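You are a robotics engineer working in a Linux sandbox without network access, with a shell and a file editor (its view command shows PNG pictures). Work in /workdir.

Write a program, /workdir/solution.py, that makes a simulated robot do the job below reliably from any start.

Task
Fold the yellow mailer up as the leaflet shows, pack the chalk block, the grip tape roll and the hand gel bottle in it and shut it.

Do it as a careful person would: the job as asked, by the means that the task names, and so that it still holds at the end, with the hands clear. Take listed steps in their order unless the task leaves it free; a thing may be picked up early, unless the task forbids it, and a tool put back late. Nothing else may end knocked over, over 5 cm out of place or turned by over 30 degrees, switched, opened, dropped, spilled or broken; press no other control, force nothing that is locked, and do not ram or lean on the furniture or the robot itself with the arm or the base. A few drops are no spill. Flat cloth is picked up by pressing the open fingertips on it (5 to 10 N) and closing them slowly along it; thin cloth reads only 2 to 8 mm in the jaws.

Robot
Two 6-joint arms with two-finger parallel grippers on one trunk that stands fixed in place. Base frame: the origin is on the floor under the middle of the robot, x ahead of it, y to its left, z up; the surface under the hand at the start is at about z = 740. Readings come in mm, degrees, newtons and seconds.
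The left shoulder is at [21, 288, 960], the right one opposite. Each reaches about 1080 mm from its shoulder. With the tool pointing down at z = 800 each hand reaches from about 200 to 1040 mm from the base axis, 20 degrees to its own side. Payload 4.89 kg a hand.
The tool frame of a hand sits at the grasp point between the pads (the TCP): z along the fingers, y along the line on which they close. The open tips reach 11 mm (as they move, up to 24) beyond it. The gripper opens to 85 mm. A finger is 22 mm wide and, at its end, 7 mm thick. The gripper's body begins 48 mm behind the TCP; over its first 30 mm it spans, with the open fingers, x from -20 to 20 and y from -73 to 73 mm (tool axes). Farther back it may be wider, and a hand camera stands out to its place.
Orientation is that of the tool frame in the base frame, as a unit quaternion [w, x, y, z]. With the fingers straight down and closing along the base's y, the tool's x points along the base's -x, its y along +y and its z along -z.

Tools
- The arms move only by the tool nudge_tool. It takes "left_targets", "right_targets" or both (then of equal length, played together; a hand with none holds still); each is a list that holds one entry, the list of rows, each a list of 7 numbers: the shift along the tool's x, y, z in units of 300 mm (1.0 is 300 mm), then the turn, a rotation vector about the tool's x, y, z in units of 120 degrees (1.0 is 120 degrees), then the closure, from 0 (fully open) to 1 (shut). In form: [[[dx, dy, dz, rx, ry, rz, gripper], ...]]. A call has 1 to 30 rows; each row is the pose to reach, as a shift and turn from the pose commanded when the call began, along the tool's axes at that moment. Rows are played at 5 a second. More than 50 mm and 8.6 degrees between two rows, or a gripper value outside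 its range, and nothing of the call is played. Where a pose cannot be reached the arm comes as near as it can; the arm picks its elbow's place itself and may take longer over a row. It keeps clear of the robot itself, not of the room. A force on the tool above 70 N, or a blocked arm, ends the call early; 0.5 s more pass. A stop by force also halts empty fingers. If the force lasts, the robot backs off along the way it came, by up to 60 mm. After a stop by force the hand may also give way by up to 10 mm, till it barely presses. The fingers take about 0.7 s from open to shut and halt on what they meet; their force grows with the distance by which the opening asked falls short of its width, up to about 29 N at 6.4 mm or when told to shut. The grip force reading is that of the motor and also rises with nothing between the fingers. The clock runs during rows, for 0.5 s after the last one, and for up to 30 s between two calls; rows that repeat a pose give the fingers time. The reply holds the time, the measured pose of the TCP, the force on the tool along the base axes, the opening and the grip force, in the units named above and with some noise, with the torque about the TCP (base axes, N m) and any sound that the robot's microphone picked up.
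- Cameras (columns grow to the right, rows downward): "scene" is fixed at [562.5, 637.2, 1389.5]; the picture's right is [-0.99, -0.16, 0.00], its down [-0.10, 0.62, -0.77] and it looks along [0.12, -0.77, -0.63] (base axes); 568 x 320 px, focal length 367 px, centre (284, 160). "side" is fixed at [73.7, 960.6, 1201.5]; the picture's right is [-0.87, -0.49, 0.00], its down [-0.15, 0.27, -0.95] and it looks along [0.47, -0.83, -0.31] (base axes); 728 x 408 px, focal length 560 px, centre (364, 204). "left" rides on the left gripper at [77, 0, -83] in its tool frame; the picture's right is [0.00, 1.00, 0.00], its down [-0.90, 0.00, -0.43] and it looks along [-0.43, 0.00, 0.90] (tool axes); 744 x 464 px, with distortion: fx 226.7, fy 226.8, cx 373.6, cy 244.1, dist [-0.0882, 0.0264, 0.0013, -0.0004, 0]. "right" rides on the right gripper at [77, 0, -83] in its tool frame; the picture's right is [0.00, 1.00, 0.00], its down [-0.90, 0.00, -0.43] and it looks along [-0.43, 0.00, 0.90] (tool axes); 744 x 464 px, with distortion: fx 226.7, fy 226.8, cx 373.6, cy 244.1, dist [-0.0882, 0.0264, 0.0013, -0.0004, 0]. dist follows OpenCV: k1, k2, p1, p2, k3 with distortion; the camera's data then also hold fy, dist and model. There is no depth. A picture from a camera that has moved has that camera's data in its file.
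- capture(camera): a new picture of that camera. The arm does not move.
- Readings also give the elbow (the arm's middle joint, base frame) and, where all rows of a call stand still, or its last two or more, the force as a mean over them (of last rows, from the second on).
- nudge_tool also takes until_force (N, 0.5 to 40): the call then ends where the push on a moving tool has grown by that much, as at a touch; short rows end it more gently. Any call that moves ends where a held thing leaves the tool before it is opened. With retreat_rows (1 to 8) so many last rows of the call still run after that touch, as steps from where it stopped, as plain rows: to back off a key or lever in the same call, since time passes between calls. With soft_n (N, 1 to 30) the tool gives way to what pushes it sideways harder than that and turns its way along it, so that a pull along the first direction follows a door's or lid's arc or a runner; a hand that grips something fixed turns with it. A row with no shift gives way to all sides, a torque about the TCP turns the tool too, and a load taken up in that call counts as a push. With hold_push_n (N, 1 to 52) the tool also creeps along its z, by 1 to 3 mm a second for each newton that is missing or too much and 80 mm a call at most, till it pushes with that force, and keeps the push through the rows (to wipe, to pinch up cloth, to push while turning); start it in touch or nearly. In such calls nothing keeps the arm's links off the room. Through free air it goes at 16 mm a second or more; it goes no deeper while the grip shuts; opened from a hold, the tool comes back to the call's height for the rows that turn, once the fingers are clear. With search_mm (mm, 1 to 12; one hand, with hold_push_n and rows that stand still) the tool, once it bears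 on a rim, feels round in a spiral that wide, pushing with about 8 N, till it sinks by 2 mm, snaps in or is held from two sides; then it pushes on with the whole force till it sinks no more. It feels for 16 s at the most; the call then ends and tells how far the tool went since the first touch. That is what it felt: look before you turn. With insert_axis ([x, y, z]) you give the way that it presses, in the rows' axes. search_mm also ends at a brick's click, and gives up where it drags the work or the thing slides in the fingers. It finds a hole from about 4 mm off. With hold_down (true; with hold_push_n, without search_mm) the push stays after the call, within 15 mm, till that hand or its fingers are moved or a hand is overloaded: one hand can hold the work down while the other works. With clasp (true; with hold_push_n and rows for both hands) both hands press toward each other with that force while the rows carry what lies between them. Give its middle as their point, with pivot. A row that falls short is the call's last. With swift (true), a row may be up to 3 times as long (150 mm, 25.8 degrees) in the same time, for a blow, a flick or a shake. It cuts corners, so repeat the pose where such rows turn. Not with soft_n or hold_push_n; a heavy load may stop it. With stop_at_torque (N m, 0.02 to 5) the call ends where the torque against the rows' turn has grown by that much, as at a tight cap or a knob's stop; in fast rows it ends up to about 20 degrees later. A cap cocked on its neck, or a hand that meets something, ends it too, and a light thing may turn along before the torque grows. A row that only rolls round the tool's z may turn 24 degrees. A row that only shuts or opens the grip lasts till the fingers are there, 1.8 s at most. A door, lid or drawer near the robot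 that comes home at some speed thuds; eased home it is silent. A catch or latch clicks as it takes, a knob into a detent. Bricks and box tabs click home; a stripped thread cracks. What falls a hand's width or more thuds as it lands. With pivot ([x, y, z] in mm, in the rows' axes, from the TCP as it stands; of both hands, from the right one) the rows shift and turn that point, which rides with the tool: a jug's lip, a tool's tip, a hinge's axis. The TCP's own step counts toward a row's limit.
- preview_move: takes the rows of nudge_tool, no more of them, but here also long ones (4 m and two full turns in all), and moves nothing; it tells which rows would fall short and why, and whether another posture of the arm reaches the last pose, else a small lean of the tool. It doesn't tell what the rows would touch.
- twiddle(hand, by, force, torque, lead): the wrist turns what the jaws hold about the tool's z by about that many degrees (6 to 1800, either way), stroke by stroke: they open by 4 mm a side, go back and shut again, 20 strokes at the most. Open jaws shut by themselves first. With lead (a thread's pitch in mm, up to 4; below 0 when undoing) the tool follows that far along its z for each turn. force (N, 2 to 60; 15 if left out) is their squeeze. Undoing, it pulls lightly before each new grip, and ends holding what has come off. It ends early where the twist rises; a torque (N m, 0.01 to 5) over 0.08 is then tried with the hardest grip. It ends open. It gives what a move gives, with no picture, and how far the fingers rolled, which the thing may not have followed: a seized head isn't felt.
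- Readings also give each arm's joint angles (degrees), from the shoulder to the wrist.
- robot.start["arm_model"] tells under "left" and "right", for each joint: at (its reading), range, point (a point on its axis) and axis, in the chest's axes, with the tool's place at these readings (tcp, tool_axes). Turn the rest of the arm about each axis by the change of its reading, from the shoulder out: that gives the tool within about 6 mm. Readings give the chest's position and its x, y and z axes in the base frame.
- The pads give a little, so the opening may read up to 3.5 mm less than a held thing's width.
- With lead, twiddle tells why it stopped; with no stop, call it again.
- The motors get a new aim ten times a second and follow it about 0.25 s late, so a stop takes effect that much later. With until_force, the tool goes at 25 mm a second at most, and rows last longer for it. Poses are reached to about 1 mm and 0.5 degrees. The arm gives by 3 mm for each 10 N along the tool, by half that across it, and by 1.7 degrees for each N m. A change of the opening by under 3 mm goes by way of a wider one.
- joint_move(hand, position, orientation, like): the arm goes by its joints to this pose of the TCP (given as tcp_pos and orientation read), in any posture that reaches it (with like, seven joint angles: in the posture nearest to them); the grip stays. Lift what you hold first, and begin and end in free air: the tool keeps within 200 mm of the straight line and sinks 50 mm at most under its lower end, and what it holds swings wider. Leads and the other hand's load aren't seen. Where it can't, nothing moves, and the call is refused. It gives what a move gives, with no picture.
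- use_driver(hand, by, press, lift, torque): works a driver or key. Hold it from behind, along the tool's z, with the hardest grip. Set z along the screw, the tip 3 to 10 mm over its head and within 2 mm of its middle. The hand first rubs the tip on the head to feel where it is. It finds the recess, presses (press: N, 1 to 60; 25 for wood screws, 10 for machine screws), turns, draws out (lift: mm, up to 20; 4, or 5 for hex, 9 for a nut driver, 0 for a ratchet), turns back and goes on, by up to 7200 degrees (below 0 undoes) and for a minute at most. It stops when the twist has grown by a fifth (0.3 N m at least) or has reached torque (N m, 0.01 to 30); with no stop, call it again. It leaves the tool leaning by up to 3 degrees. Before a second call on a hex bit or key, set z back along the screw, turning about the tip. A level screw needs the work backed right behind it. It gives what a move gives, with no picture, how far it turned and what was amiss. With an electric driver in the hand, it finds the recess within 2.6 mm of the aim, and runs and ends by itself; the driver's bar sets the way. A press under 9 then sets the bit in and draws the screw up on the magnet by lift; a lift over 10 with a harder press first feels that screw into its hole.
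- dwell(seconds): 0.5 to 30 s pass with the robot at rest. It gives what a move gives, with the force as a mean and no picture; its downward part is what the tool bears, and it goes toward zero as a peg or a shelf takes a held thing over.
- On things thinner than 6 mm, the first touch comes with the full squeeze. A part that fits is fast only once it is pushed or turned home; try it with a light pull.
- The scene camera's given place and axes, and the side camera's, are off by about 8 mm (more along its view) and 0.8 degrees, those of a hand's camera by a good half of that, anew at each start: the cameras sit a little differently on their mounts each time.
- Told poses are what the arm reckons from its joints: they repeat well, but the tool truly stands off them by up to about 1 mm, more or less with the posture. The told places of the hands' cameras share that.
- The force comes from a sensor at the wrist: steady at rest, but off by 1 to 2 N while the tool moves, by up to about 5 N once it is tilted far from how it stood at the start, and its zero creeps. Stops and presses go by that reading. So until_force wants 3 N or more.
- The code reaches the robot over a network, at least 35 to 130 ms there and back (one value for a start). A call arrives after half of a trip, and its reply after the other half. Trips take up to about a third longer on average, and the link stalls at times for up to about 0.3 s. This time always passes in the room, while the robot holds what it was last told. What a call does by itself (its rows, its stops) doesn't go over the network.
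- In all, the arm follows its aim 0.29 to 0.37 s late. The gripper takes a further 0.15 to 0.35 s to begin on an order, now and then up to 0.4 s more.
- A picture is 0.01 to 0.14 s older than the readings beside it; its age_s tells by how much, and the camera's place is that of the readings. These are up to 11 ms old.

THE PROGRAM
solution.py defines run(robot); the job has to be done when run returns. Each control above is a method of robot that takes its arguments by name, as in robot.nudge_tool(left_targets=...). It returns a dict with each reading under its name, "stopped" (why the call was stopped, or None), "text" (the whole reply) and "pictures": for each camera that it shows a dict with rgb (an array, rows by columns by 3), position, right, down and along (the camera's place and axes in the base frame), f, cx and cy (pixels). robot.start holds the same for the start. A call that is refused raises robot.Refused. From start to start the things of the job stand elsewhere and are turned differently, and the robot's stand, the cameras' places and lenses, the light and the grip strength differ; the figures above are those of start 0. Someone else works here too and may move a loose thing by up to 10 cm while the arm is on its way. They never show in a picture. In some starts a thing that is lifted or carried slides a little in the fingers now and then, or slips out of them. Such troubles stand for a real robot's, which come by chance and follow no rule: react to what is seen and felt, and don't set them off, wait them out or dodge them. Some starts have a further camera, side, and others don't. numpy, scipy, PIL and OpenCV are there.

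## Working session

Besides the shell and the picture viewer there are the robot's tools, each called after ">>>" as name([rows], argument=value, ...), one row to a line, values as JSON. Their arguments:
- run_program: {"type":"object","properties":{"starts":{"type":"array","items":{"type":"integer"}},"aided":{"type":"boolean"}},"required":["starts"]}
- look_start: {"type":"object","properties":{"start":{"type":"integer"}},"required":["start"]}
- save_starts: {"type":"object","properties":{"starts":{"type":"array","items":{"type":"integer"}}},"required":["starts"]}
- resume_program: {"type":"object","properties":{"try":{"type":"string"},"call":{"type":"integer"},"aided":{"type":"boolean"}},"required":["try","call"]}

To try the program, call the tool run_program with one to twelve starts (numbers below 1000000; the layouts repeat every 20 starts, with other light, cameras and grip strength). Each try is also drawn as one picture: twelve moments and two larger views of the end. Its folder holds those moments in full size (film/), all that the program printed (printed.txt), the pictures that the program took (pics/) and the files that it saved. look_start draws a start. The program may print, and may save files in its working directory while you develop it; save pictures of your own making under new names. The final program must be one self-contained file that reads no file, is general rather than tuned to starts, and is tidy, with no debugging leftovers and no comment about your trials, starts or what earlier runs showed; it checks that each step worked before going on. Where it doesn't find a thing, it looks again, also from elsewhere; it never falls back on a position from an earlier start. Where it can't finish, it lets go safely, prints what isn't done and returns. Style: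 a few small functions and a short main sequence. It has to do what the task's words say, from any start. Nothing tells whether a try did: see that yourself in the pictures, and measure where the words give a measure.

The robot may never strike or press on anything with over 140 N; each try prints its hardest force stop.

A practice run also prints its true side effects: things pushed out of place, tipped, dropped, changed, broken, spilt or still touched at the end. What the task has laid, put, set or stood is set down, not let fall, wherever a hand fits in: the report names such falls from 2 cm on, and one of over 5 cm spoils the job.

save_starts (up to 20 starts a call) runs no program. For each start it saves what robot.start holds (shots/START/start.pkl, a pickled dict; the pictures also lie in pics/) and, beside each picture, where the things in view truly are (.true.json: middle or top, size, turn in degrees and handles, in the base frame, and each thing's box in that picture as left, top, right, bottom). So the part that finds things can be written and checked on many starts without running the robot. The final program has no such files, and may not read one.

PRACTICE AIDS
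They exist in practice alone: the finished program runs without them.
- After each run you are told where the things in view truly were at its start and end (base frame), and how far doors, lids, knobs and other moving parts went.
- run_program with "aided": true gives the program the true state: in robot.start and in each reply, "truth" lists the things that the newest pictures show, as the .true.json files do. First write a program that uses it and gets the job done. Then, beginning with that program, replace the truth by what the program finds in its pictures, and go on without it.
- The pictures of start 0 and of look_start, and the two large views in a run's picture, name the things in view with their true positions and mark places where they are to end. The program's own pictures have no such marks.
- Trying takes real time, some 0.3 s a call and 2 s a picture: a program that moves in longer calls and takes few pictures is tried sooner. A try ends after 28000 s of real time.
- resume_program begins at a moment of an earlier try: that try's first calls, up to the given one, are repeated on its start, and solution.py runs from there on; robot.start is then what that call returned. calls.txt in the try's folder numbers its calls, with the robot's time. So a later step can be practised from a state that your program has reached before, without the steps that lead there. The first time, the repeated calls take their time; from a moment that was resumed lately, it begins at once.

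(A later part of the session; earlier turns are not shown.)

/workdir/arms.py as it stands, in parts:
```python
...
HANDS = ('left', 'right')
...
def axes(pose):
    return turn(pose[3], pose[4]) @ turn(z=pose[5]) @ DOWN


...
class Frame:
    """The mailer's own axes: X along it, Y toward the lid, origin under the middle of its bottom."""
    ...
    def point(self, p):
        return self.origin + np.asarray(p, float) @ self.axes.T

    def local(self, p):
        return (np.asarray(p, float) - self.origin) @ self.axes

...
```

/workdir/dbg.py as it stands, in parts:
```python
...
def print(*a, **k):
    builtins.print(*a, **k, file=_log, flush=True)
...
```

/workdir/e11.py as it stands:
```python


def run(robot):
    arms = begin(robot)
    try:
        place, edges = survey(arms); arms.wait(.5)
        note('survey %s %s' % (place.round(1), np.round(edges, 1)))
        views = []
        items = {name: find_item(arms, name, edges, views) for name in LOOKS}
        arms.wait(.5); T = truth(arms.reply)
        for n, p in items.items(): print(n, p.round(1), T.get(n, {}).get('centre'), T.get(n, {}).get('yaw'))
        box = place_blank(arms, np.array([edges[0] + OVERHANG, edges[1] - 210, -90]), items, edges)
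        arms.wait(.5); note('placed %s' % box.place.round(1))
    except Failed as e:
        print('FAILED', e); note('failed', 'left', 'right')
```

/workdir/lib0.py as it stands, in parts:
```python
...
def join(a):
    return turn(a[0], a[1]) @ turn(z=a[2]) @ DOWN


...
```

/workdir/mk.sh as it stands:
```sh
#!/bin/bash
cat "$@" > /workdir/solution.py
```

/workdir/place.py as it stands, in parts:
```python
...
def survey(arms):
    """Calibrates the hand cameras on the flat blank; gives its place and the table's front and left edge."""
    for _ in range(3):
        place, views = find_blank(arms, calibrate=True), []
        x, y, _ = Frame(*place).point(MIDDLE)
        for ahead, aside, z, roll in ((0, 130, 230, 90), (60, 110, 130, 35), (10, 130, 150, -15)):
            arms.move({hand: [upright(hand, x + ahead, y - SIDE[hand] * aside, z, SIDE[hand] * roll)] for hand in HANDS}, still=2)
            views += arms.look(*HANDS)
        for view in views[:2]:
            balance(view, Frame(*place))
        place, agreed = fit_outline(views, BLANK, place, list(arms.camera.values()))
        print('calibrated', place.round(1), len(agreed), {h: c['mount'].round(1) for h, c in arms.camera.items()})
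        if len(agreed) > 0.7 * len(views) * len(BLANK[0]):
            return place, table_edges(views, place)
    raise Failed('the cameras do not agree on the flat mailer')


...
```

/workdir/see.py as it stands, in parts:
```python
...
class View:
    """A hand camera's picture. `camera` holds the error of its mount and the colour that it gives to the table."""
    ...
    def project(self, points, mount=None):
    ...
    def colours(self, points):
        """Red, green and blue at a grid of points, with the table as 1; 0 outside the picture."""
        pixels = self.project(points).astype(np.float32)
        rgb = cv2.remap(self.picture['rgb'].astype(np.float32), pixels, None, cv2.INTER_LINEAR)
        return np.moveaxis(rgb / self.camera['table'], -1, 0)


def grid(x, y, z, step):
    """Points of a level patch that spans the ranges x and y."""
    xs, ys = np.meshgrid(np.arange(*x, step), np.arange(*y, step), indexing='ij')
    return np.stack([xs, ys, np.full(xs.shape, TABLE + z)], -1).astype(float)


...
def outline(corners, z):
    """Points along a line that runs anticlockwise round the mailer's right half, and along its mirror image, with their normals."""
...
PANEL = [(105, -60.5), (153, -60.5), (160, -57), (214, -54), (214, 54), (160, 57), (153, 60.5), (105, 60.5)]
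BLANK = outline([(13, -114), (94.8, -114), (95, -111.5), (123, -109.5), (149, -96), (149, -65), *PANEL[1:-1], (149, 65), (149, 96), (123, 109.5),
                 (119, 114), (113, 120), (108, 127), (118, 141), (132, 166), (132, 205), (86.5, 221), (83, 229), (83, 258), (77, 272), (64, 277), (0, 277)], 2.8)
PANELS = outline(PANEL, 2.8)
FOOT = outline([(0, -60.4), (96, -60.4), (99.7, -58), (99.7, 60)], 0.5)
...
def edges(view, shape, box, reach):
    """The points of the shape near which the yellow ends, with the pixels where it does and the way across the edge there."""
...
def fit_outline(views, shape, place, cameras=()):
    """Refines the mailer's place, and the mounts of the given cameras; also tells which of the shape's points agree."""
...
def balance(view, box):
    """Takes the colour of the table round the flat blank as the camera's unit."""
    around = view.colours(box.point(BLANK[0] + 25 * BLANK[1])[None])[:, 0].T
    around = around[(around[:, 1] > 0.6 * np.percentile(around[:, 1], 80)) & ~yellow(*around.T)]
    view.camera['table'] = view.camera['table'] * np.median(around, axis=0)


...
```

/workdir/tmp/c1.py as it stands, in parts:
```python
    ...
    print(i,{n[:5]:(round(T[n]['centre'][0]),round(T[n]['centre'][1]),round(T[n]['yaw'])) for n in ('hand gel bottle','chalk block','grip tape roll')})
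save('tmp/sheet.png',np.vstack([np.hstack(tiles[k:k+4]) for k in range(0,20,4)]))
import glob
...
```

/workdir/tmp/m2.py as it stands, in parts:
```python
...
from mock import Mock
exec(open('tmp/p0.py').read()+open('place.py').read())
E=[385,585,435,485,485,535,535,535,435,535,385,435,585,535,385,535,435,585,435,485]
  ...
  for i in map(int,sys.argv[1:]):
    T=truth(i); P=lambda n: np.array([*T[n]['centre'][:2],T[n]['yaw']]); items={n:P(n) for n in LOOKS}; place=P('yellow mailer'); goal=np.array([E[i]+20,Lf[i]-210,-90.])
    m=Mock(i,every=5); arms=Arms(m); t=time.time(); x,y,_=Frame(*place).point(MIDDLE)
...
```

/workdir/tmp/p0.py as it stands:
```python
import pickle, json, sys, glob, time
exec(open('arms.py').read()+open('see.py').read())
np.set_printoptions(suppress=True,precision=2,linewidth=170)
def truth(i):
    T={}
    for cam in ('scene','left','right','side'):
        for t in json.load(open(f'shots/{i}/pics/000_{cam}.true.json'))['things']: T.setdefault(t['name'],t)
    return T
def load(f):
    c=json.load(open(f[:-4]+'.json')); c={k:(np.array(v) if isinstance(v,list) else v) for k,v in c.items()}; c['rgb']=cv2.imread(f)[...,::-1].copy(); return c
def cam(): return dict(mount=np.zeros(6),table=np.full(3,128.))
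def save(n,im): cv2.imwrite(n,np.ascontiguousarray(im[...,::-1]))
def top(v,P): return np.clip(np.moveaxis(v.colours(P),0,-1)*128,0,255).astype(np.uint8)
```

```bash
cd /workdir; for d in $(ls -d runs/* | tail -4); do echo $d; cut -c1-220 $d/log.txt; done
```

```text
runs/034_start0
calibrated [640.2 -11.5  57.4] 1299 {'left': array([ 1.9, -2.2,  3.1, -0.4,  0.4,  0.2]), 'right': array([ 5.4, -3.6, -4.2, -0.2, -0.6,  0.3])}
calibrated [640.3 -11.7  57.3] 1302 {'left': array([ 1.8, -2. ,  3.2, -0.4,  0.4,  0.2]), 'right': array([ 5. , -3.3, -4.1, -0.2, -0.6,  0.3])}
calibrated [640.2 -11.7  57.4] 1297 {'left': array([ 1.6, -2.2,  3.3, -0.4,  0.4,  0.1]), 'right': array([ 4.9, -3.4, -4.1, -0.2, -0.6,  0.2])}
FAILED the cameras do not agree on the flat mailer
#33 failed t33 | l [613 140 150] d[ 0.1 -0.7 -0. ] F[-1.  -0.6  0.7] g85 | r [ 613 -119  150] d[0.1 0.4 0.2] F[-0.5  0.8  0.1] g85 |  [641.0, -12.0, 741.0] 57.0
runs/034_start10
calibrated [ 561.4  188.6 -111.8] 1381 {'left': array([-3.1, -1.2, -6.2, -0.3, -0.4, -0.2]), 'right': array([ 1.3,  0.2,  2. , -0.1, -0.4,  0.1])}
calibrated [ 561.5  189.  -111.9] 1377 {'left': array([-2.3, -1. , -6.2, -0.4, -0.5, -0.1]), 'right': array([ 2. ,  0.1,  1.8, -0.1, -0.4,  0.2])}
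calibrated [ 561.5  188.6 -111.9] 1378 {'left': array([-2.6, -0.7, -6. , -0.3, -0.5, -0.1]), 'right': array([ 1.3,  0.3,  1.6, -0.1, -0.4,  0.1])}
FAILED the cameras do not agree on the flat mailer
#33 failed t31 | l [617 304 150] d[0.1 0.1 0.1] F[-0.3  0.2  0.1] g85 | r [617  45 150] d[ 0.6  0.4 -0.1] F[-0.  -0.3 -0.5] g85 |  [560.0, 189.0, 741.0] -112.0
runs/034_start12
calibrated [763.4 131.6 -75.2] 1372 {'left': array([-2. ,  0.6, -7.9, -0.1,  0.5,  0. ]), 'right': array([ 2.7,  1.4, -5.1, -0.5, -0.5, -0.1])}
calibrated [763.3 131.4 -75.2] 1337 {'left': array([-2.7,  0.2, -7.9, -0.2,  0.6, -0. ]), 'right': array([ 2.4,  0.8, -5.1, -0.5, -0.5, -0.1])}
calibrated [763.1 131.5 -75.2] 1354 {'left': array([-2.3,  0.6, -7.9, -0.1,  0.6,  0. ]), 'right': array([ 2.9,  1.2, -5.4, -0.4, -0.5, -0.1])}
FAILED the cameras do not agree on the flat mailer
#33 failed t32 | l [821 270 150] d[-0.1 -0.3  0.2] F[-0.   0.3 -0.2] g85 | r [820  11 150] d[-0.5  0.1 -0. ] F[ 0.8 -0.5  0. ] g85 |  [762.0, 132.0, 741.0] -75.0
runs/034_start3
calibrated [788.7 155.7  63.3] 1270 {'left': array([ 0.1,  0.4,  5.5,  0.1,  0.3, -0.4]), 'right': array([ 0.8, -0.5, -4.1,  0.1, -0.3, -0.6])}
calibrated [788.7 155.5  63.3] 1280 {'left': array([ 0.1,  0.3,  5.4,  0.1,  0.3, -0.3]), 'right': array([ 1. , -0.7, -4.3,  0.1, -0.3, -0.5])}
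calibrated [788.8 155.6  63.3] 1271 {'left': array([ 0.1,  0.9,  5.7,  0.1,  0.3, -0.3]), 'right': array([ 1. , -0.7, -4.2,  0. , -0.3, -0.6])}
FAILED the cameras do not agree on the flat mailer
#33 failed t29 | l [756 306 150] d[-0.2 -0.1 -0. ] F[ 0.  -0.   0.2] g85 | r [756  45 150] d[-0.1 -0.5  0.5] F[-0.1 -0.6 -0.3] g85 |  [790.0, 155.0, 741.0] 63.0
```

```bash
cd /workdir; cat > tmp/p4.py <<'E'
exec(open('tmp/p0.py').read())
R=[[] for _ in BLANK[0]]; key={tuple(p):k for k,p in enumerate(BLANK[0])}; acc=0; n=0
for i in (0,3,10,12):
    C={h:cam() for h in HANDS}; fs=sorted(glob.glob(f'runs/034_start{i}/pics/*t.png')); V=[View(load(f),C['left' if 'left' in f else 'right']) for f in fs if not '/000' in f]
    V=[v for k,v in enumerate(V) if k%8>=2]
    m=truth(i)['yellow mailer']; p=np.array([*m['centre'][:2],m['yaw']])
    for v in V[:2]: balance(v,Frame(*p))
    q,good=fit_outline(V,BLANK,p,list(C.values())); box=Frame(*q); print(i,(q-p)[:2]@box.axes[:2,:2],(q-p)[2],len(good)/len(V),[c['mount'] for c in C.values()])
    for v in V:
        pts,pix,ac=edges(v,BLANK,box,4); ks=[key[tuple(x)] for x in pts]; N=BLANK[1][ks]
        e0=((v.project(box.point(pts))-pix)*ac).sum(1); e1=((v.project(box.point(pts+N))-pix)*ac).sum(1)
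        for k,d in zip(ks,e0/(e0-e1)): R[k].append(d)
        P=grid((-240,240),(-140,300),0,.4); P[...,2]=2.8; c=v.colours(box.point(P)); ok=c[1]>.45; acc=acc+c*ok; n=n+ok
h=len(R)//2
print(' '.join('(%d,%d)%.1f'%(*BLANK[0][k][:2],np.median(R[k]+R[k+h])) for k in range(0,h,2)))
im=np.clip(np.moveaxis(acc/np.maximum(n,1),0,-1)*170,0,255).astype(np.uint8).copy()
for p in BLANK[0]: cv2.circle(im,(int((p[1]+140)/.4),int((p[0]+240)/.4)),1,(255,0,0),-1)
save('tmp/sheet.png',im[600:])
E
python3 tmp/p4.py
```

```text
0 [-0.05  0.86] 0.3804982765515845 216.77777777777777 [array([ 1.8 , -2.11,  3.16, -0.41,  0.39,  0.19]), array([ 4.96, -3.47, -4.06, -0.21, -0.57,  0.3 ])]
3 [-0.05  1.39] 0.3133235700881798 213.55555555555554 [array([-0.09,  0.48,  5.42,  0.08,  0.31, -0.33]), array([ 0.88, -0.57, -4.24,  0.06, -0.29, -0.58])]
10 [-0.31  1.41] 0.09949571507111443 229.66666666666666 [array([-2.7 , -0.74, -6.14, -0.31, -0.47, -0.11]), array([ 1.44,  0.14,  1.82, -0.11, -0.37,  0.11])]
12 [0.8 1.1] -0.17228343419779435 225.61111111111111 [array([-2.32,  0.49, -7.91, -0.15,  0.56,  0.01]), array([ 2.73,  1.12, -5.18, -0.49, -0.5 , -0.11])]
(16,-114)-0.2 (24,-114)-0.2 (32,-114)-0.2 (40,-114)-0.1 (48,-114)-0.1 (55,-114)-0.1 (63,-114)-0.2 (71,-114)-0.2 (79,-114)-0.3 (87,-114)-0.3 (98,-111)0.3 (105,-110)0.4 (112,-110)0.5 (119,-109)0.5 (129,-106)0.9 (136,-102)0.7 (142,-99)0.4 (149,-92)0.4 (149,-84)0.4 (149,-76)0.5 (149,-68)0.3 (167,-56)-1.0 (175,-56)-1.0 (183,-55)-0.9 (190,-55)-0.8 (198,-54)-0.9 (206,-54)-0.9 (214,-50)-1.3 (214,-42)-0.6 (214,-34)0.8 (214,-27)0.8 (214,-19)-0.9 (214,-11)-1.4 (214,-3)-1.3 (214,3)-1.3 (214,11)-1.3 (214,19)-0.8 (214,27)0.7 (214,34)0.8 (214,42)-0.8 (214,50)-1.5 (206,54)-1.0 (198,54)-1.1 (190,55)-1.0 (183,55)-1.0 (175,56)-1.0 (167,56)-1.0 (149,68)0.3 (149,76)0.3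 (149,84)0.3 (149,92)0.3 (142,99)0.2 (136,102)0.4 (129,106)0.5 (110,129)0.4 (114,135)0.8 (119,144)1.1 (123,150)1.5 (126,156)1.4 (130,162)1.0 (132,173)0.5 (132,181)0.5 (132,189)0.6 (132,197)0.5 (128,206)0.6 (121,208)0.8 (114,211)0.8 (107,213)0.9 (100,216)0.8 (93,218)0.7 (83,232)-0.9 (83,239)-0.8 (83,247)-0.7 (83,254)-0.9 (80,265)-0.6 (73,273)-1.2 (67,275)-0.4 (56,277)-0.1 (48,277)-0.1 (41,277)0.0 (33,277)-0.0 (26,277)0.1 (18,277)-0.0 (11,277)0.1 (3,277)-0.0
```

View /workdir/tmp/sheet.png

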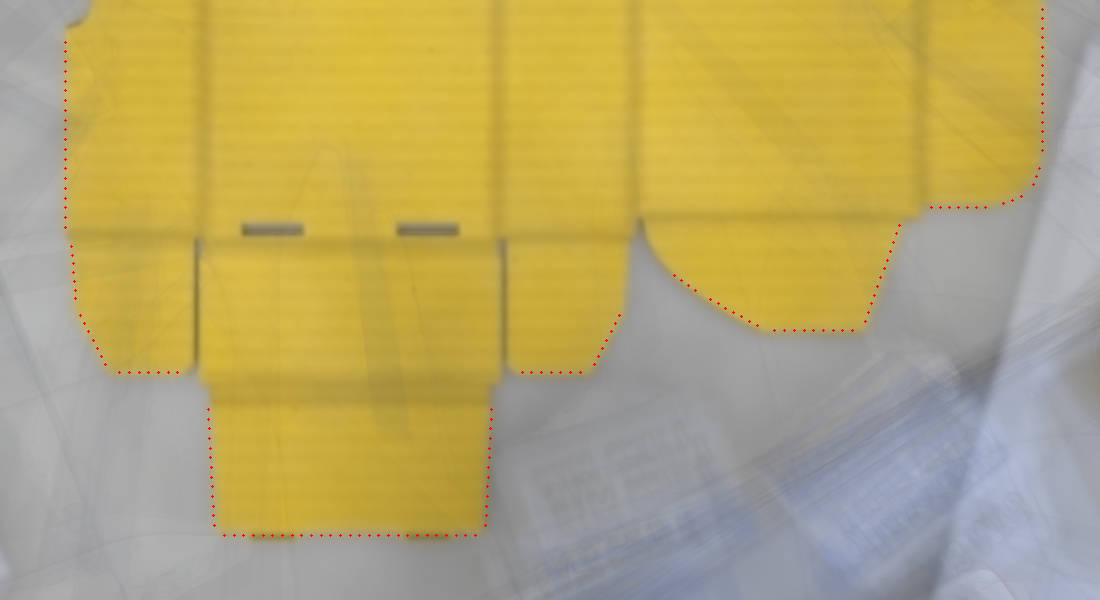

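```bash
cd /workdir; cat > tmp/p5.py <<'E'
exec(open('tmp/p0.py').read())
D={}
for i in range(20):
    T=truth(i); m=T['yellow mailer']; b=Frame(*m['centre'][:2],m['yaw'])
    for n,t in T.items():
        if 'pivot' in t and 'mailer' in n: D.setdefault(n,[]).append(np.r_[b.local(t['pivot'])[:2],b.local(t['centre'])[:2]])
for n,v in sorted(D.items()): print(n,np.mean(v,0))
E
python3 tmp/p5.py
```

```text
yellow mailer back wall [ 0.31 59.15  0.34 86.99]
yellow mailer front wall [ -0.07 -58.92  -0.21 -86.24]
yellow mailer left back ear [ -94.5    87.66 -120.71   85.5 ]
yellow mailer left front ear [ -95.08  -86.91 -121.19  -84.77]
yellow mailer left inner wall [-160.01    0.42 -187.09    0.4 ]
yellow mailer left lid wing [ -86.6   170.14 -106.76  173.2 ]
yellow mailer left outer wall [ -98.26    0.35 -125.98    0.45]
yellow mailer left wall top [-153.28    0.49 -156.79    0.42]
yellow mailer lid [  0.35 114.34   0.48 171.85]
yellow mailer right back ear [ 94.81  88.12 120.57  86.4 ]
yellow mailer right front ear [ 94.53 -87.57 120.69 -85.84]
yellow mailer right inner wall [160.32   0.23 187.13   0.16]
yellow mailer right lid wing [ 86.45 170.72 106.65 173.73]
yellow mailer right outer wall [ 98.38   0.22 126.45   0.36]
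yellow mailer right wall top [153.4    0.85 156.96   0.71]
yellow mailer tuck flap [ -0.18 228.82  -0.29 253.  ]
```

```bash
cd /workdir; python3 - <<'E'
s=open('see.py').read()
a=s.index('PANEL = '); b=s.index('PANELS = ')
s=s[:a]+'''PANEL = [(160, -56), (212.7, -53), (212.7, -42), (214.8, -39), (214.8, -23), (212.7, -19), (212.7, 19), (214.8, 23), (214.8, 39),
         (212.7, 42), (212.7, 53), (160, 56)]
BLANK = outline([(13, -113.8), (94, -113.8), (95, -111.7), (124, -109.8), (149.4, -96.2), (149.4, -65), (153, -60), *PANEL, (153, 60),
                 (149.3, 65), (149.3, 96), (124, 109.7), (119, 114), (113, 120), (108.3, 126.7), (119, 140.5), (132.6, 165), (132.6, 205.5),
                 (86.5, 221.8), (82.2, 229), (82.2, 258), (76.4, 271.6), (72, 274), (64, 277), (0, 277)], 2.8)
'''+s[b:]
s=s.replace("PANELS = outline(PANEL, 2.8)","PANELS = outline([(112, -60), (153, -60), *PANEL, (153, 60), (112, 60)], 2.8)")
open('see.py','w').write(s)
s=open('place.py').read()
s=s.replace("0.7 * len(views) * len(BLANK[0])","0.45 * len(views) * len(BLANK[0])")
open('place.py','w').write(s)
E
python3 tmp/p4.py; ./mk.sh $(cat parts.txt) dbg.py e11.py
```

```text
0 [-0.09  0.89] 0.29577723731148353 251.27777777777777 [array([ 2.51, -1.77,  2.86, -0.33,  0.3 ,  0.25]), array([ 4.05, -4.75, -3.71, -0.36, -0.43,  0.43])]
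3 [-0.24  1.32] 0.19290106291281006 249.05555555555554 [array([ 0.54,  1.21,  5.3 ,  0.18,  0.21, -0.2 ]), array([-0.38, -2.  , -3.74, -0.12, -0.12, -0.41])]
10 [-0.29  1.04] 0.13656380325301143 263.94444444444446 [array([-1.87, -1.08, -5.99, -0.33, -0.62, -0.06]), array([ 2.23, -1.17,  1.64, -0.27, -0.43,  0.19])]
12 [0.74 0.67] -0.21264770150101242 252.66666666666666 [array([-2.62, -0.95, -8.07, -0.32,  0.55, -0.02]), array([ 2.01, -0.63, -5.01, -0.7 , -0.37, -0.06])]
(16,-113)-0.1 (24,-113)-0.0 (32,-113)-0.0 (40,-113)0.0 (47,-113)-0.0 (55,-113)-0.0 (63,-113)-0.1 (70,-113)-0.0 (78,-113)-0.1 (86,-113)-0.1 (98,-111)0.1 (105,-110)0.1 (113,-110)0.1 (120,-110)0.1 (130,-106)0.2 (136,-103)0.1 (143,-99)-0.0 (149,-92)0.2 (149,-84)0.2 (149,-76)0.2 (149,-68)0.1 (167,-55)0.0 (175,-55)0.2 (182,-54)0.2 (190,-54)0.1 (197,-53)0.2 (205,-53)0.2 (212,-49)0.1 (214,-35)0.1 (214,-29)0.1 (212,-15)0.1 (212,-7)0.0 (212,0)0.0 (212,7)0.0 (212,15)0.1 (214,29)0.2 (214,35)0.1 (212,49)-0.0 (205,53)0.1 (197,53)-0.0 (190,54)0.1 (182,54)-0.0 (175,55)-0.0 (167,55)-0.1 (149,68)0.2 (149,76)0.2 (149,84)0.2 (149,92)0.2 (142,99)-0.0 (136,102)0.0 (130,106)0.1 (110,129)-0.1 (114,134)0.2 (120,143)0.2 (124,149)0.6 (127,155)0.5 (130,161)0.3 (132,172)0.1 (132,179)0.1 (132,187)0.1 (132,194)0.1 (132,201)0.1 (125,208)0.1 (118,210)0.2 (111,213)0.2 (104,215)0.2 (97,218)0.2 (90,220)0.2 (82,236)0.2 (82,243)0.2 (82,250)0.2 (80,261)0.3 (77,268)-0.3 (56,277)0.0 (48,277)0.1 (41,277)0.0 (33,277)0.0 (26,277)0.1 (18,277)0.1 (11,277)0.0 (3,277)0.0
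```

>>> run_program(starts=[0,12,3,10,7,8], aided=true)

```text
start 0: the program ran to its end; ended at 74 s after 45 calls; force stops 0; side effects: none; picture: runs/035_start0/film.png
truly, at the start (base frame, mm): yellow mailer middle [641.0, -12.0, 741.0], turned 57.0 degrees; chalk block middle [600.0, -236.0, 755.0], turned -159.0 degrees; yellow mailer inside top [638.0, -10.0, 743.0], turned 57.0 degrees; grip tape roll middle [454.0, -252.0, 752.0], turned 126.0 degrees; hand gel bottle middle [739.0, -265.0, 751.0], turned 152.0 degrees; vinyl hand weight middle [456.0, -490.0, 761.0], turned 0.0 degrees; vinyl hand weight middle [544.0, -490.0, 764.0], turned 0.0 degrees; yellow mailer right lid wing middle [553.0, 172.0, 741.0], turned to 0.0 degrees (shut 90.0, open 0.0); yellow mailer lid middle [496.0, 81.0, 741.0], turned to -0.0 degrees (shut 90.0, open 0.0); yellow mailer right back ear middle [634.0, 136.0, 741.0], turned to 0.0 degrees (shut 90.0, open 0.0); yellow mailer back wall middle [568.0, 35.0, 741.0], turned to -0.0 degrees (shut 90.0, open 0.0); yellow mailer tuck flap middle [428.0, 124.0, 741.0], turned to -0.0 degrees (shut 90.0, open 0.0); vinyl hand weight middle [632.0, -490.0, 761.0], turned 0.0 degrees; yellow mailer right outer wall middle [709.0, 95.0, 741.0], turned to -0.0 degrees (shut 90.0, open 0.0); yellow mailer left lid wing middle [438.0, -9.0, 741.0], turned to 0.0 degrees (shut 90.0, open 0.0); yellow mailer right wall top middle [725.0, 121.0, 741.0], turned to 0.0 degrees (shut 90.0, open 0.0)
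truly, at the end (base frame, mm): yellow mailer middle [405.0, 37.0, 742.0], turned -89.0 degrees; chalk block middle [600.0, -236.0, 755.0], turned -159.0 degrees; yellow mailer inside top [409.0, 37.0, 743.0], turned -89.0 degrees; grip tape roll middle [454.0, -252.0, 752.0], turned 126.0 degrees; hand gel bottle middle [739.0, -265.0, 751.0], turned 152.0 degrees; yellow mailer left back ear middle [489.0, 158.0, 742.0], turned to 0.1 degrees (shut 90.0, open 0.0); yellow mailer right back ear middle [491.0, -83.0, 742.0], turned to 0.0 degrees (shut 90.0, open 0.0); yellow mailer left wall top middle [403.0, 193.0, 742.0], turned to -0.0 degrees (shut 90.0, open 0.0); yellow mailer right wall top middle [406.0, -120.0, 742.0], turned to -0.0 degrees (shut 90.0, open 0.0); yellow mailer right outer wall middle [406.0, -89.0, 742.0], turned to 0.0 degrees (shut 90.0, open 0.0); yellow mailer left outer wall middle [403.0, 163.0, 742.0], turned to 0.0 degrees (shut 90.0, open 0.0); yellow mailer left inner wall middle [403.0, 224.0, 742.0], turned to -0.0 degrees (shut 90.0, open 0.0); yellow mailer right inner wall middle [407.0, -151.0, 742.0], turned to -0.0 degrees (shut 90.0, open 0.0); yellow mailer left lid wing middle [576.0, 146.0, 741.0], turned to 0.0 degrees (shut 90.0, open 0.0); yellow mailer right lid wing middle [579.0, -69.0, 742.0], turned to 0.0 degrees (shut 90.0, open 0.0); yellow mailer right front ear middle [321.0, -85.0, 741.0], turned to 0.0 degrees (shut 90.0, open 0.0)
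truly, parts that move: yellow mailer right lid wing turns from 90 (shut) to 0 (open) degrees: 0 at the start, -0.2 to 0.1 on the way, 0 at the end; yellow mailer lid turns from 90 (shut) to 0 (open) degrees: -0 at the start, -0 to 0.2 on the way, 0 at the end; yellow mailer right back ear turns from 90 (shut) to 0 (open) degrees: 0 at the start, 0 to 0.1 on the way, 0 at the end; yellow mailer back wall turns from 90 (shut) to 0 (open) degrees: -0 at the start, -0 to -0 on the way, -0 at the end; yellow mailer tuck flap turns from 90 (shut) to 0 (open) degrees: -0 at the start, -0 to -0 on the way, 0 at the end; yellow mailer right outer wall turns from 90 (shut) to 0 (open) degrees: -0 at the start, -0 to -0 on the way, 0 at the end; yellow mailer left lid wing turns from 90 (shut) to 0 (open) degrees: 0 at the start, -0.1 to 0 on the way, 0 at the end; yellow mailer right wall top turns from 90 (shut) to 0 (open) degrees: 0 at the start, 0 to 0 on the way, -0 at the end

start 12: the program ran to its end; ended at 45 s after 35 calls; force stops 0; side effects: none; picture: runs/035_start12/film.png
truly, at the start (base frame, mm): yellow mailer middle [762.0, 132.0, 741.0], turned -75.0 degrees; chalk block middle [907.0, -31.0, 755.0], turned 33.0 degrees; yellow mailer inside top [766.0, 133.0, 743.0], turned -75.0 degrees; grip tape roll middle [799.0, -197.0, 752.0], turned 82.0 degrees; hand gel bottle middle [950.0, -199.0, 751.0], turned -48.0 degrees; yellow mailer left front ear middle [649.0, 227.0, 741.0], turned to -0.0 degrees (shut 90.0, open 0.0); yellow mailer front wall middle [679.0, 110.0, 741.0], turned to 0.0 degrees (shut 90.0, open 0.0); yellow mailer left outer wall middle [731.0, 254.0, 741.0], turned to -0.0 degrees (shut 90.0, open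 0.0); yellow mailer left wall top middle [723.0, 283.0, 741.0], turned to 0.0 degrees (shut 90.0, open 0.0); vinyl hand weight middle [656.0, -340.0, 761.0], turned 0.0 degrees; yellow mailer left inner wall middle [715.0, 313.0, 741.0], turned to 0.0 degrees (shut 90.0, open 0.0); yellow mailer right front ear middle [710.0, -7.0, 741.0], turned to -0.0 degrees (shut 90.0, open 0.0); vinyl hand weight middle [744.0, -340.0, 764.0], turned 0.0 degrees; yellow mailer left back ear middle [814.0, 270.0, 741.0], turned to 0.0 degrees (shut 90.0, open 0.0); yellow mailer back wall middle [846.0, 153.0, 741.0], turned to -0.0 degrees (shut 90.0, open 0.0); yellow mailer right outer wall middle [794.0, 10.0, 741.0], turned to -0.0 degrees (shut 90.0, open 0.0)
truly, at the end (base frame, mm): yellow mailer middle [607.0, 186.0, 742.0], turned -90.0 degrees; chalk block middle [907.0, -31.0, 755.0], turned 33.0 degrees; yellow mailer inside top [611.0, 186.0, 743.0], turned -90.0 degrees; grip tape roll middle [799.0, -197.0, 752.0], turned 82.0 degrees; hand gel bottle middle [950.0, -199.0, 751.0], turned -48.0 degrees; yellow mailer right back ear middle [694.0, 66.0, 742.0], turned to 0.0 degrees (shut 90.0, open 0.0); yellow mailer left back ear middle [692.0, 308.0, 742.0], turned to 0.0 degrees (shut 90.0, open 0.0); yellow mailer right wall top middle [609.0, 29.0, 742.0], turned to -0.0 degrees (shut 90.0, open 0.0); yellow mailer left wall top middle [606.0, 343.0, 742.0], turned to -0.0 degrees (shut 90.0, open 0.0); yellow mailer right outer wall middle [608.0, 60.0, 742.0], turned to 0.0 degrees (shut 90.0, open 0.0); yellow mailer left outer wall middle [606.0, 312.0, 742.0], turned to 0.0 degrees (shut 90.0, open 0.0); yellow mailer right inner wall middle [609.0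, -1.0, 742.0], turned to -0.0 degrees (shut 90.0, open 0.0); yellow mailer left inner wall middle [606.0, 373.0, 742.0], turned to -0.0 degrees (shut 90.0, open 0.0); yellow mailer left lid wing middle [779.0, 295.0, 741.0], turned to -0.0 degrees (shut 90.0, open 0.0); yellow mailer right lid wing middle [781.0, 80.0, 741.0], turned to -0.0 degrees (shut 90.0, open 0.0); yellow mailer right front ear middle [523.0, 64.0, 741.0], turned to 0.0 degrees (shut 90.0, open 0.0)
truly, parts that move: yellow mailer left front ear turns from 90 (shut) to 0 (open) degrees: -0 at the start, -0 to -0 on the way, -0 at the end; yellow mailer front wall turns from 90 (shut) to 0 (open) degrees: 0 at the start, 0 to 0 on the way, 0 at the end; yellow mailer left outer wall turns from 90 (shut) to 0 (open) degrees: -0 at the start, -0 to -0 on the way, 0 at the end; yellow mailer left wall top turns from 90 (shut) to 0 (open) degrees: 0 at the start, 0 to 0 on the way, -0 at the end; yellow mailer left inner wall turns from 90 (shut) to 0 (open) degrees: 0 at the start, 0 to 0 on the way, -0 at the end; yellow mailer right front ear turns from 90 (shut) to 0 (open) degrees: -0 at the start, -0 to -0 on the way, 0 at the end; yellow mailer left back ear turns from 90 (shut) to 0 (open) degrees: 0 at the start, 0 to 0 on the way, 0 at the end; yellow mailer back wall turns from 90 (shut) to 0 (open) degrees: -0 at the start, -0 to -0 on the way, -0 at the end

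start 3: the program ran to its end; ended at 71 s after 45 calls; force stops 0; side effects: none; picture: runs/035_start3/film.png
truly, at the start (base frame, mm): yellow mailer middle [790.0, 155.0, 741.0], turned 63.0 degrees; chalk block middle [579.0, -207.0, 755.0], turned 131.0 degrees; yellow mailer inside top [786.0, 157.0, 743.0], turned 63.0 degrees; grip tape roll middle [814.0, -116.0, 752.0], turned -34.0 degrees; hand gel bottle middle [682.0, -106.0, 751.0], turned -77.0 degrees; yellow mailer right lid wing middle [684.0, 329.0, 741.0], turned to 0.0 degrees (shut 90.0, open 0.0); yellow mailer tuck flap middle [564.0, 270.0, 741.0], turned to -0.0 degrees (shut 90.0, open 0.0); yellow mailer lid middle [637.0, 233.0, 741.0], turned to -0.0 degrees (shut 90.0, open 0.0); vinyl hand weight middle [556.0, -340.0, 761.0], turned 0.0 degrees; yellow mailer right back ear middle [768.0, 302.0, 741.0], turned to 0.0 degrees (shut 90.0, open 0.0); vinyl hand weight middle [644.0, -340.0, 764.0], turned 0.0 degrees; yellow mailer back wall middle [712.0, 195.0, 741.0], turned to -0.0 degrees (shut 90.0, open 0.0); scrap tray middle [716.0, 515.0, 752.0], turned -90.0 degrees; yellow mailer left lid wing middle [587.0, 138.0, 741.0], turned to 0.0 degrees (shut 90.0, open 0.0); yellow mailer right outer wall middle [847.0, 268.0, 741.0], turned to -0.0 degrees (shut 90.0, open 0.0); yellow mailer left inner wall middle [705.0, -11.0, 741.0], turned to 0.0 degrees (shut 90.0, open 0.0)
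truly, at the end (base frame, mm): yellow mailer middle [505.0, 185.0, 742.0], turned -89.0 degrees; chalk block middle [579.0, -207.0, 755.0], turned 131.0 degrees; yellow mailer inside top [509.0, 185.0, 743.0], turned -89.0 degrees; grip tape roll middle [814.0, -116.0, 752.0], turned -34.0 degrees; hand gel bottle middle [682.0, -106.0, 751.0], turned -77.0 degrees; yellow mailer left back ear middle [589.0, 307.0, 742.0], turned to 0.0 degrees (shut 90.0, open 0.0); yellow mailer right back ear middle [592.0, 65.0, 742.0], turned to 0.0 degrees (shut 90.0, open 0.0); yellow mailer right wall top middle [507.0, 28.0, 742.0], turned to -0.0 degrees (shut 90.0, open 0.0); yellow mailer left wall top middle [504.0, 342.0, 742.0], turned to -0.0 degrees (shut 90.0, open 0.0); yellow mailer right outer wall middle [507.0, 59.0, 742.0], turned to 0.0 degrees (shut 90.0, open 0.0); yellow mailer left outer wall middle [504.0, 311.0, 742.0], turned to 0.0 degrees (shut 90.0, open 0.0); yellow mailer left inner wall middle [503.0, 372.0, 742.0], turned to -0.0 degrees (shut 90.0, open 0.0); yellow mailer right inner wall middle [508.0, -2.0, 742.0], turned to -0.0 degrees (shut 90.0, open 0.0); yellow mailer left lid wing middle [677.0, 294.0, 742.0], turned to 0.0 degrees (shut 90.0, open 0.0); yellow mailer right lid wing middle [679.0, 80.0, 741.0], turned to -0.0 degrees (shut 90.0, open 0.0); yellow mailer right front ear middle [422.0, 63.0, 741.0], turned to 0.0 degrees (shut 90.0, open 0.0)
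truly, parts that move: yellow mailer right lid wing turns from 90 (shut) to 0 (open) degrees: 0 at the start, -0.1 to 0 on the way, -0 at the end; yellow mailer tuck flap turns from 90 (shut) to 0 (open) degrees: -0 at the start, -0 to -0 on the way, -0 at the end; yellow mailer lid turns from 90 (shut) to 0 (open) degrees: -0 at the start, -0 to 0.1 on the way, 0 at the end; yellow mailer right back ear turns from 90 (shut) to 0 (open) degrees: 0 at the start, 0 to 0.1 on the way, 0 at the end; yellow mailer back wall turns from 90 (shut) to 0 (open) degrees: -0 at the start, -0 to -0 on the way, -0 at the end; yellow mailer left lid wing turns from 90 (shut) to 0 (open) degrees: 0 at the start, 0 to 0 on the way, 0 at the end; yellow mailer right outer wall turns from 90 (shut) to 0 (open) degrees: -0 at the start, -0 to -0 on the way, 0 at the end; yellow mailer left inner wall turns from 90 (shut) to 0 (open) degrees: 0 at the start, 0 to 0 on the way, -0 at the end

start 10: the program ran to its end; ended at 33 s after 27 calls; force stops 0; side effects: none; picture: runs/035_start10/film.png
truly, at the start (base frame, mm): yellow mailer middle [560.0, 189.0, 741.0], turned -112.0 degrees; chalk block middle [684.0, -58.0, 755.0], turned -162.0 degrees; yellow mailer inside top [564.0, 187.0, 743.0], turned -112.0 degrees; grip tape roll middle [811.0, -66.0, 752.0], turned -85.0 degrees; hand gel bottle middle [560.0, -152.0, 751.0], turned -52.0 degrees; vinyl hand weight middle [544.0, -290.0, 764.0], turned 0.0 degrees; yellow mailer left outer wall middle [607.0, 306.0, 741.0], turned to -0.0 degrees (shut 90.0, open 0.0); yellow mailer left wall top middle [618.0, 335.0, 741.0], turned to 0.0 degrees (shut 90.0, open 0.0); yellow mailer left inner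 wall middle [630.0, 363.0, 741.0], turned to 0.0 degrees (shut 90.0, open 0.0); vinyl hand weight middle [632.0, -290.0, 761.0], turned 0.0 degrees; vinyl hand weight middle [456.0, -290.0, 761.0], turned 0.0 degrees; yellow mailer left front ear middle [526.0, 333.0, 741.0], turned to -0.0 degrees (shut 90.0, open 0.0); yellow mailer left back ear middle [684.0, 270.0, 741.0], turned to 0.0 degrees (shut 90.0, open 0.0); yellow mailer right inner wall middle [491.0, 15.0, 741.0], turned to 0.0 degrees (shut 90.0, open 0.0); yellow mailer right wall top middle [502.0, 43.0, 741.0], turned to 0.0 degrees (shut 90.0, open 0.0); yellow mailer right back ear middle [595.0, 45.0, 741.0], turned to 0.0 degrees (shut 90.0, open 0.0)
truly, at the end (base frame, mm): yellow mailer middle [407.0, 238.0, 742.0], turned -90.0 degrees; chalk block middle [684.0, -58.0, 755.0], turned -162.0 degrees; yellow mailer inside top [411.0, 238.0, 743.0], turned -90.0 degrees; grip tape roll middle [811.0, -66.0, 752.0], turned -85.0 degrees; hand gel bottle middle [560.0, -152.0, 751.0], turned -52.0 degrees; yellow mailer right back ear middle [492.0, 117.0, 742.0], turned to 0.0 degrees (shut 90.0, open 0.0); yellow mailer left back ear middle [493.0, 359.0, 742.0], turned to -0.0 degrees (shut 90.0, open 0.0); yellow mailer right wall top middle [407.0, 81.0, 742.0], turned to -0.0 degrees (shut 90.0, open 0.0); yellow mailer left wall top middle [407.0, 395.0, 742.0], turned to 0.0 degrees (shut 90.0, open 0.0); yellow mailer right outer wall middle [407.0, 112.0, 742.0], turned to 0.0 degrees (shut 90.0, open 0.0); yellow mailer left outer wall middle [407.0, 364.0, 742.0], turned to 0.0 degrees (shut 90.0, open 0.0); yellow mailer right inner wall middle [407.0, 51.0, 742.0], turned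 to -0.0 degrees (shut 90.0, open 0.0); yellow mailer left inner wall middle [407.0, 425.0, 742.0], turned to -0.0 degrees (shut 90.0, open 0.0); yellow mailer right lid wing middle [580.0, 131.0, 742.0], turned to 0.0 degrees (shut 90.0, open 0.0); yellow mailer left lid wing middle [580.0, 345.0, 742.0], turned to 0.0 degrees (shut 90.0, open 0.0); yellow mailer right front ear middle [322.0, 117.0, 741.0], turned to 0.0 degrees (shut 90.0, open 0.0)
truly, parts that move: yellow mailer left outer wall turns from 90 (shut) to 0 (open) degrees: -0 at the start, -0 to -0 on the way, 0 at the end; yellow mailer left wall top turns from 90 (shut) to 0 (open) degrees: 0 at the start, 0 to 0 on the way, 0 at the end; yellow mailer left inner wall turns from 90 (shut) to 0 (open) degrees: 0 at the start, 0 to 0 on the way, -0 at the end; yellow mailer left front ear turns from 90 (shut) to 0 (open) degrees: -0 at the start, -0 to -0 on the way, -0 at the end; yellow mailer left back ear turns from 90 (shut) to 0 (open) degrees: 0 at the start, 0 to 0 on the way, -0 at the end; yellow mailer right inner wall turns from 90 (shut) to 0 (open) degrees: 0 at the start, 0 to 0 on the way, -0 at the end; yellow mailer right wall top turns from 90 (shut) to 0 (open) degrees: 0 at the start, 0 to 0 on the way, -0 at the end; yellow mailer right back ear turns from 90 (shut) to 0 (open) degrees: 0 at the start, 0 to 0 on the way, 0 at the end

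start 7: the program ran to its end; ended at 44 s after 35 calls; force stops 0; side effects: none; picture: runs/035_start7/film.png
truly, at the start (base frame, mm): yellow mailer middle [773.0, 244.0, 741.0], turned -67.0 degrees; chalk block middle [679.0, -101.0, 755.0], turned -19.0 degrees; yellow mailer inside top [776.0, 246.0, 743.0], turned -67.0 degrees; grip tape roll middle [877.0, -146.0, 752.0], turned -88.0 degrees; hand gel bottle middle [858.0, -49.0, 751.0], turned 30.0 degrees; vinyl hand weight middle [694.0, -290.0, 764.0], turned 0.0 degrees; vinyl hand weight middle [782.0, -290.0, 761.0], turned 0.0 degrees; vinyl hand weight middle [606.0, -290.0, 761.0], turned 0.0 degrees; thumb nut middle [738.0, -404.0, 749.0], turned -90.0 degrees; thumb nut middle [650.0, -404.0, 749.0], turned -90.0 degrees; yellow mailer left front ear middle [646.0, 321.0, 741.0], turned to -0.0 degrees (shut 90.0, open 0.0); vinyl hand weight middle [870.0, -290.0, 764.0], turned 0.0 degrees; yellow mailer left wall top middle [710.0, 388.0, 741.0], turned to 0.0 degrees (shut 90.0, open 0.0); yellow mailer left inner wall middle [698.0, 416.0, 741.0], turned to 0.0 degrees (shut 90.0, open 0.0); yellow mailer front wall middle [693.0, 210.0, 741.0], turned to 0.0 degrees (shut 90.0, open 0.0); yellow mailer left outer wall middle [722.0, 360.0, 741.0], turned to -0.0 degrees (shut 90.0, open 0.0)
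truly, at the end (base frame, mm): yellow mailer middle [558.0, 234.0, 742.0], turned -89.0 degrees; chalk block middle [679.0, -101.0, 755.0], turned -19.0 degrees; yellow mailer inside top [562.0, 235.0, 743.0], turned -89.0 degrees; grip tape roll middle [877.0, -146.0, 752.0], turned -88.0 degrees; hand gel bottle middle [858.0, -49.0, 751.0], turned 30.0 degrees; yellow mailer left back ear middle [641.0, 357.0, 742.0], turned to 0.0 degrees (shut 90.0, open 0.0); yellow mailer right back ear middle [645.0, 115.0, 742.0], turned to -0.0 degrees (shut 90.0, open 0.0); yellow mailer right wall top middle [560.0, 78.0, 742.0], turned to 0.0 degrees (shut 90.0, open 0.0); yellow mailer left wall top middle [555.0, 391.0, 742.0], turned to 0.0 degrees (shut 90.0, open 0.0); yellow mailer right outer wall middle [559.0, 108.0, 742.0], turned to 0.0 degrees (shut 90.0, open 0.0); yellow mailer left outer wall middle [556.0, 360.0, 742.0], turned to 0.0 degrees (shut 90.0, open 0.0); yellow mailer left inner wall middle [555.0, 422.0, 742.0], turned to -0.0 degrees (shut 90.0, open 0.0); yellow mailer right inner wall middle [560.0, 47.0, 742.0], turned to -0.0 degrees (shut 90.0, open 0.0); yellow mailer left lid wing middle [729.0, 344.0, 742.0], turned to 0.0 degrees (shut 90.0, open 0.0); yellow mailer right lid wing middle [732.0, 130.0, 742.0], turned to -0.0 degrees (shut 90.0, open 0.0); yellow mailer right front ear middle [474.0, 112.0, 741.0], turned to 0.0 degrees (shut 90.0, open 0.0)
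truly, parts that move: yellow mailer left front ear turns from 90 (shut) to 0 (open) degrees: -0 at the start, -0 to -0 on the way, -0 at the end; yellow mailer left wall top turns from 90 (shut) to 0 (open) degrees: 0 at the start, 0 to 0 on the way, 0 at the end; yellow mailer left inner wall turns from 90 (shut) to 0 (open) degrees: 0 at the start, 0 to 0 on the way, -0 at the end; yellow mailer front wall turns from 90 (shut) to 0 (open) degrees: 0 at the start, 0 to 0 on the way, 0 at the end; yellow mailer left outer wall turns from 90 (shut) to 0 (open) degrees: -0 at the start, -0 to -0 on the way, 0 at the end; yellow mailer left back ear turns from 90 (shut) to 0 (open) degrees: 0 at the start, 0 to 0 on the way, 0 at the end; yellow mailer right outer wall turns from 90 (shut) to 0 (open) degrees: -0 at the start, -0 to -0 on the way, 0 at the end; yellow mailer right wall top turns from 90 (shut) to 0 (open) degrees: 0 at the start, 0 to 0 on the way, 0 at the end

start 8: the program ran to its end; ended at 26 s after 22 calls; force stops 0; side effects: none; picture: runs/035_start8/film.png
truly, at the start (base frame, mm): yellow mailer middle [533.0, 141.0, 741.0], turned -99.0 degrees; chalk block middle [615.0, -193.0, 755.0], turned -151.0 degrees; yellow mailer inside top [537.0, 140.0, 743.0], turned -99.0 degrees; grip tape roll middle [647.0, -72.0, 752.0], turned -41.0 degrees; hand gel bottle middle [784.0, -107.0, 751.0], turned -82.0 degrees; vinyl hand weight middle [594.0, -340.0, 764.0], turned 0.0 degrees; vinyl hand weight middle [506.0, -340.0, 761.0], turned 0.0 degrees; yellow mailer left back ear middle [637.0, 246.0, 741.0], turned to 0.0 degrees (shut 90.0, open 0.0); yellow mailer left outer wall middle [553.0, 265.0, 741.0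], turned to -0.0 degrees (shut 90.0, open 0.0); yellow mailer back wall middle [619.0, 127.0, 741.0], turned to -0.0 degrees (shut 90.0, open 0.0); vinyl hand weight middle [682.0, -340.0, 761.0], turned 0.0 degrees; yellow mailer left wall top middle [558.0, 296.0, 741.0], turned to 0.0 degrees (shut 90.0, open 0.0); yellow mailer left lid wing middle [721.0, 219.0, 741.0], turned to 0.0 degrees (shut 90.0, open 0.0); yellow mailer left inner wall middle [563.0, 326.0, 741.0], turned to 0.0 degrees (shut 90.0, open 0.0); yellow mailer lid middle [702.0, 113.0, 741.0], turned to -0.0 degrees (shut 90.0, open 0.0); yellow mailer left front ear middle [469.0, 274.0, 741.0], turned to -0.0 degrees (shut 90.0, open 0.0)
truly, at the end (base frame, mm): yellow mailer middle [533.0, 141.0, 741.0], turned -99.0 degrees; chalk block middle [615.0, -193.0, 755.0], turned -151.0 degrees; yellow mailer inside top [537.0, 140.0, 743.0], turned -99.0 degrees; grip tape roll middle [647.0, -72.0, 752.0], turned -41.0 degrees; hand gel bottle middle [784.0, -107.0, 751.0], turned -82.0 degrees; yellow mailer left outer wall middle [553.0, 265.0, 741.0], turned to -0.0 degrees (shut 90.0, open 0.0); yellow mailer left back ear middle [637.0, 246.0, 741.0], turned to 0.0 degrees (shut 90.0, open 0.0); yellow mailer left wall top middle [558.0, 296.0, 741.0], turned to 0.0 degrees (shut 90.0, open 0.0); yellow mailer left inner wall middle [563.0, 326.0, 741.0], turned to 0.0 degrees (shut 90.0, open 0.0); yellow mailer left front ear middle [469.0, 274.0, 741.0], turned to -0.0 degrees (shut 90.0, open 0.0); yellow mailer back wall middle [619.0, 127.0, 741.0], turned to -0.0 degrees (shut 90.0, open 0.0); yellow mailer left lid wing middle [721.0, 219.0, 741.0], turned to 0.0 degrees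 (shut 90.0, open 0.0); yellow mailer front wall middle [448.0, 155.0, 741.0], turned to 0.0 degrees (shut 90.0, open 0.0); yellow mailer lid middle [702.0, 113.0, 741.0], turned to -0.0 degrees (shut 90.0, open 0.0); yellow mailer right front ear middle [429.0, 35.0, 741.0], turned to -0.0 degrees (shut 90.0, open 0.0); yellow mailer tuck flap middle [782.0, 100.0, 741.0], turned to -0.0 degrees (shut 90.0, open 0.0)
truly, parts that move: yellow mailer left back ear turns from 90 (shut) to 0 (open) degrees: 0 at the start, 0 to 0 on the way, 0 at the end; yellow mailer left outer wall turns from 90 (shut) to 0 (open) degrees: -0 at the start, -0 to -0 on the way, -0 at the end; yellow mailer back wall turns from 90 (shut) to 0 (open) degrees: -0 at the start, -0 to -0 on the way, -0 at the end; yellow mailer left wall top turns from 90 (shut) to 0 (open) degrees: 0 at the start, 0 to 0 on the way, 0 at the end; yellow mailer left lid wing turns from 90 (shut) to 0 (open) degrees: 0 at the start, 0 to 0 on the way, 0 at the end; yellow mailer left inner wall turns from 90 (shut) to 0 (open) degrees: 0 at the start, 0 to 0 on the way, 0 at the end; yellow mailer lid turns from 90 (shut) to 0 (open) degrees: -0 at the start, -0 to -0 on the way, -0 at the end; yellow mailer left front ear turns from 90 (shut) to 0 (open) degrees: -0 at the start, -0 to -0 on the way, -0 at the end
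```

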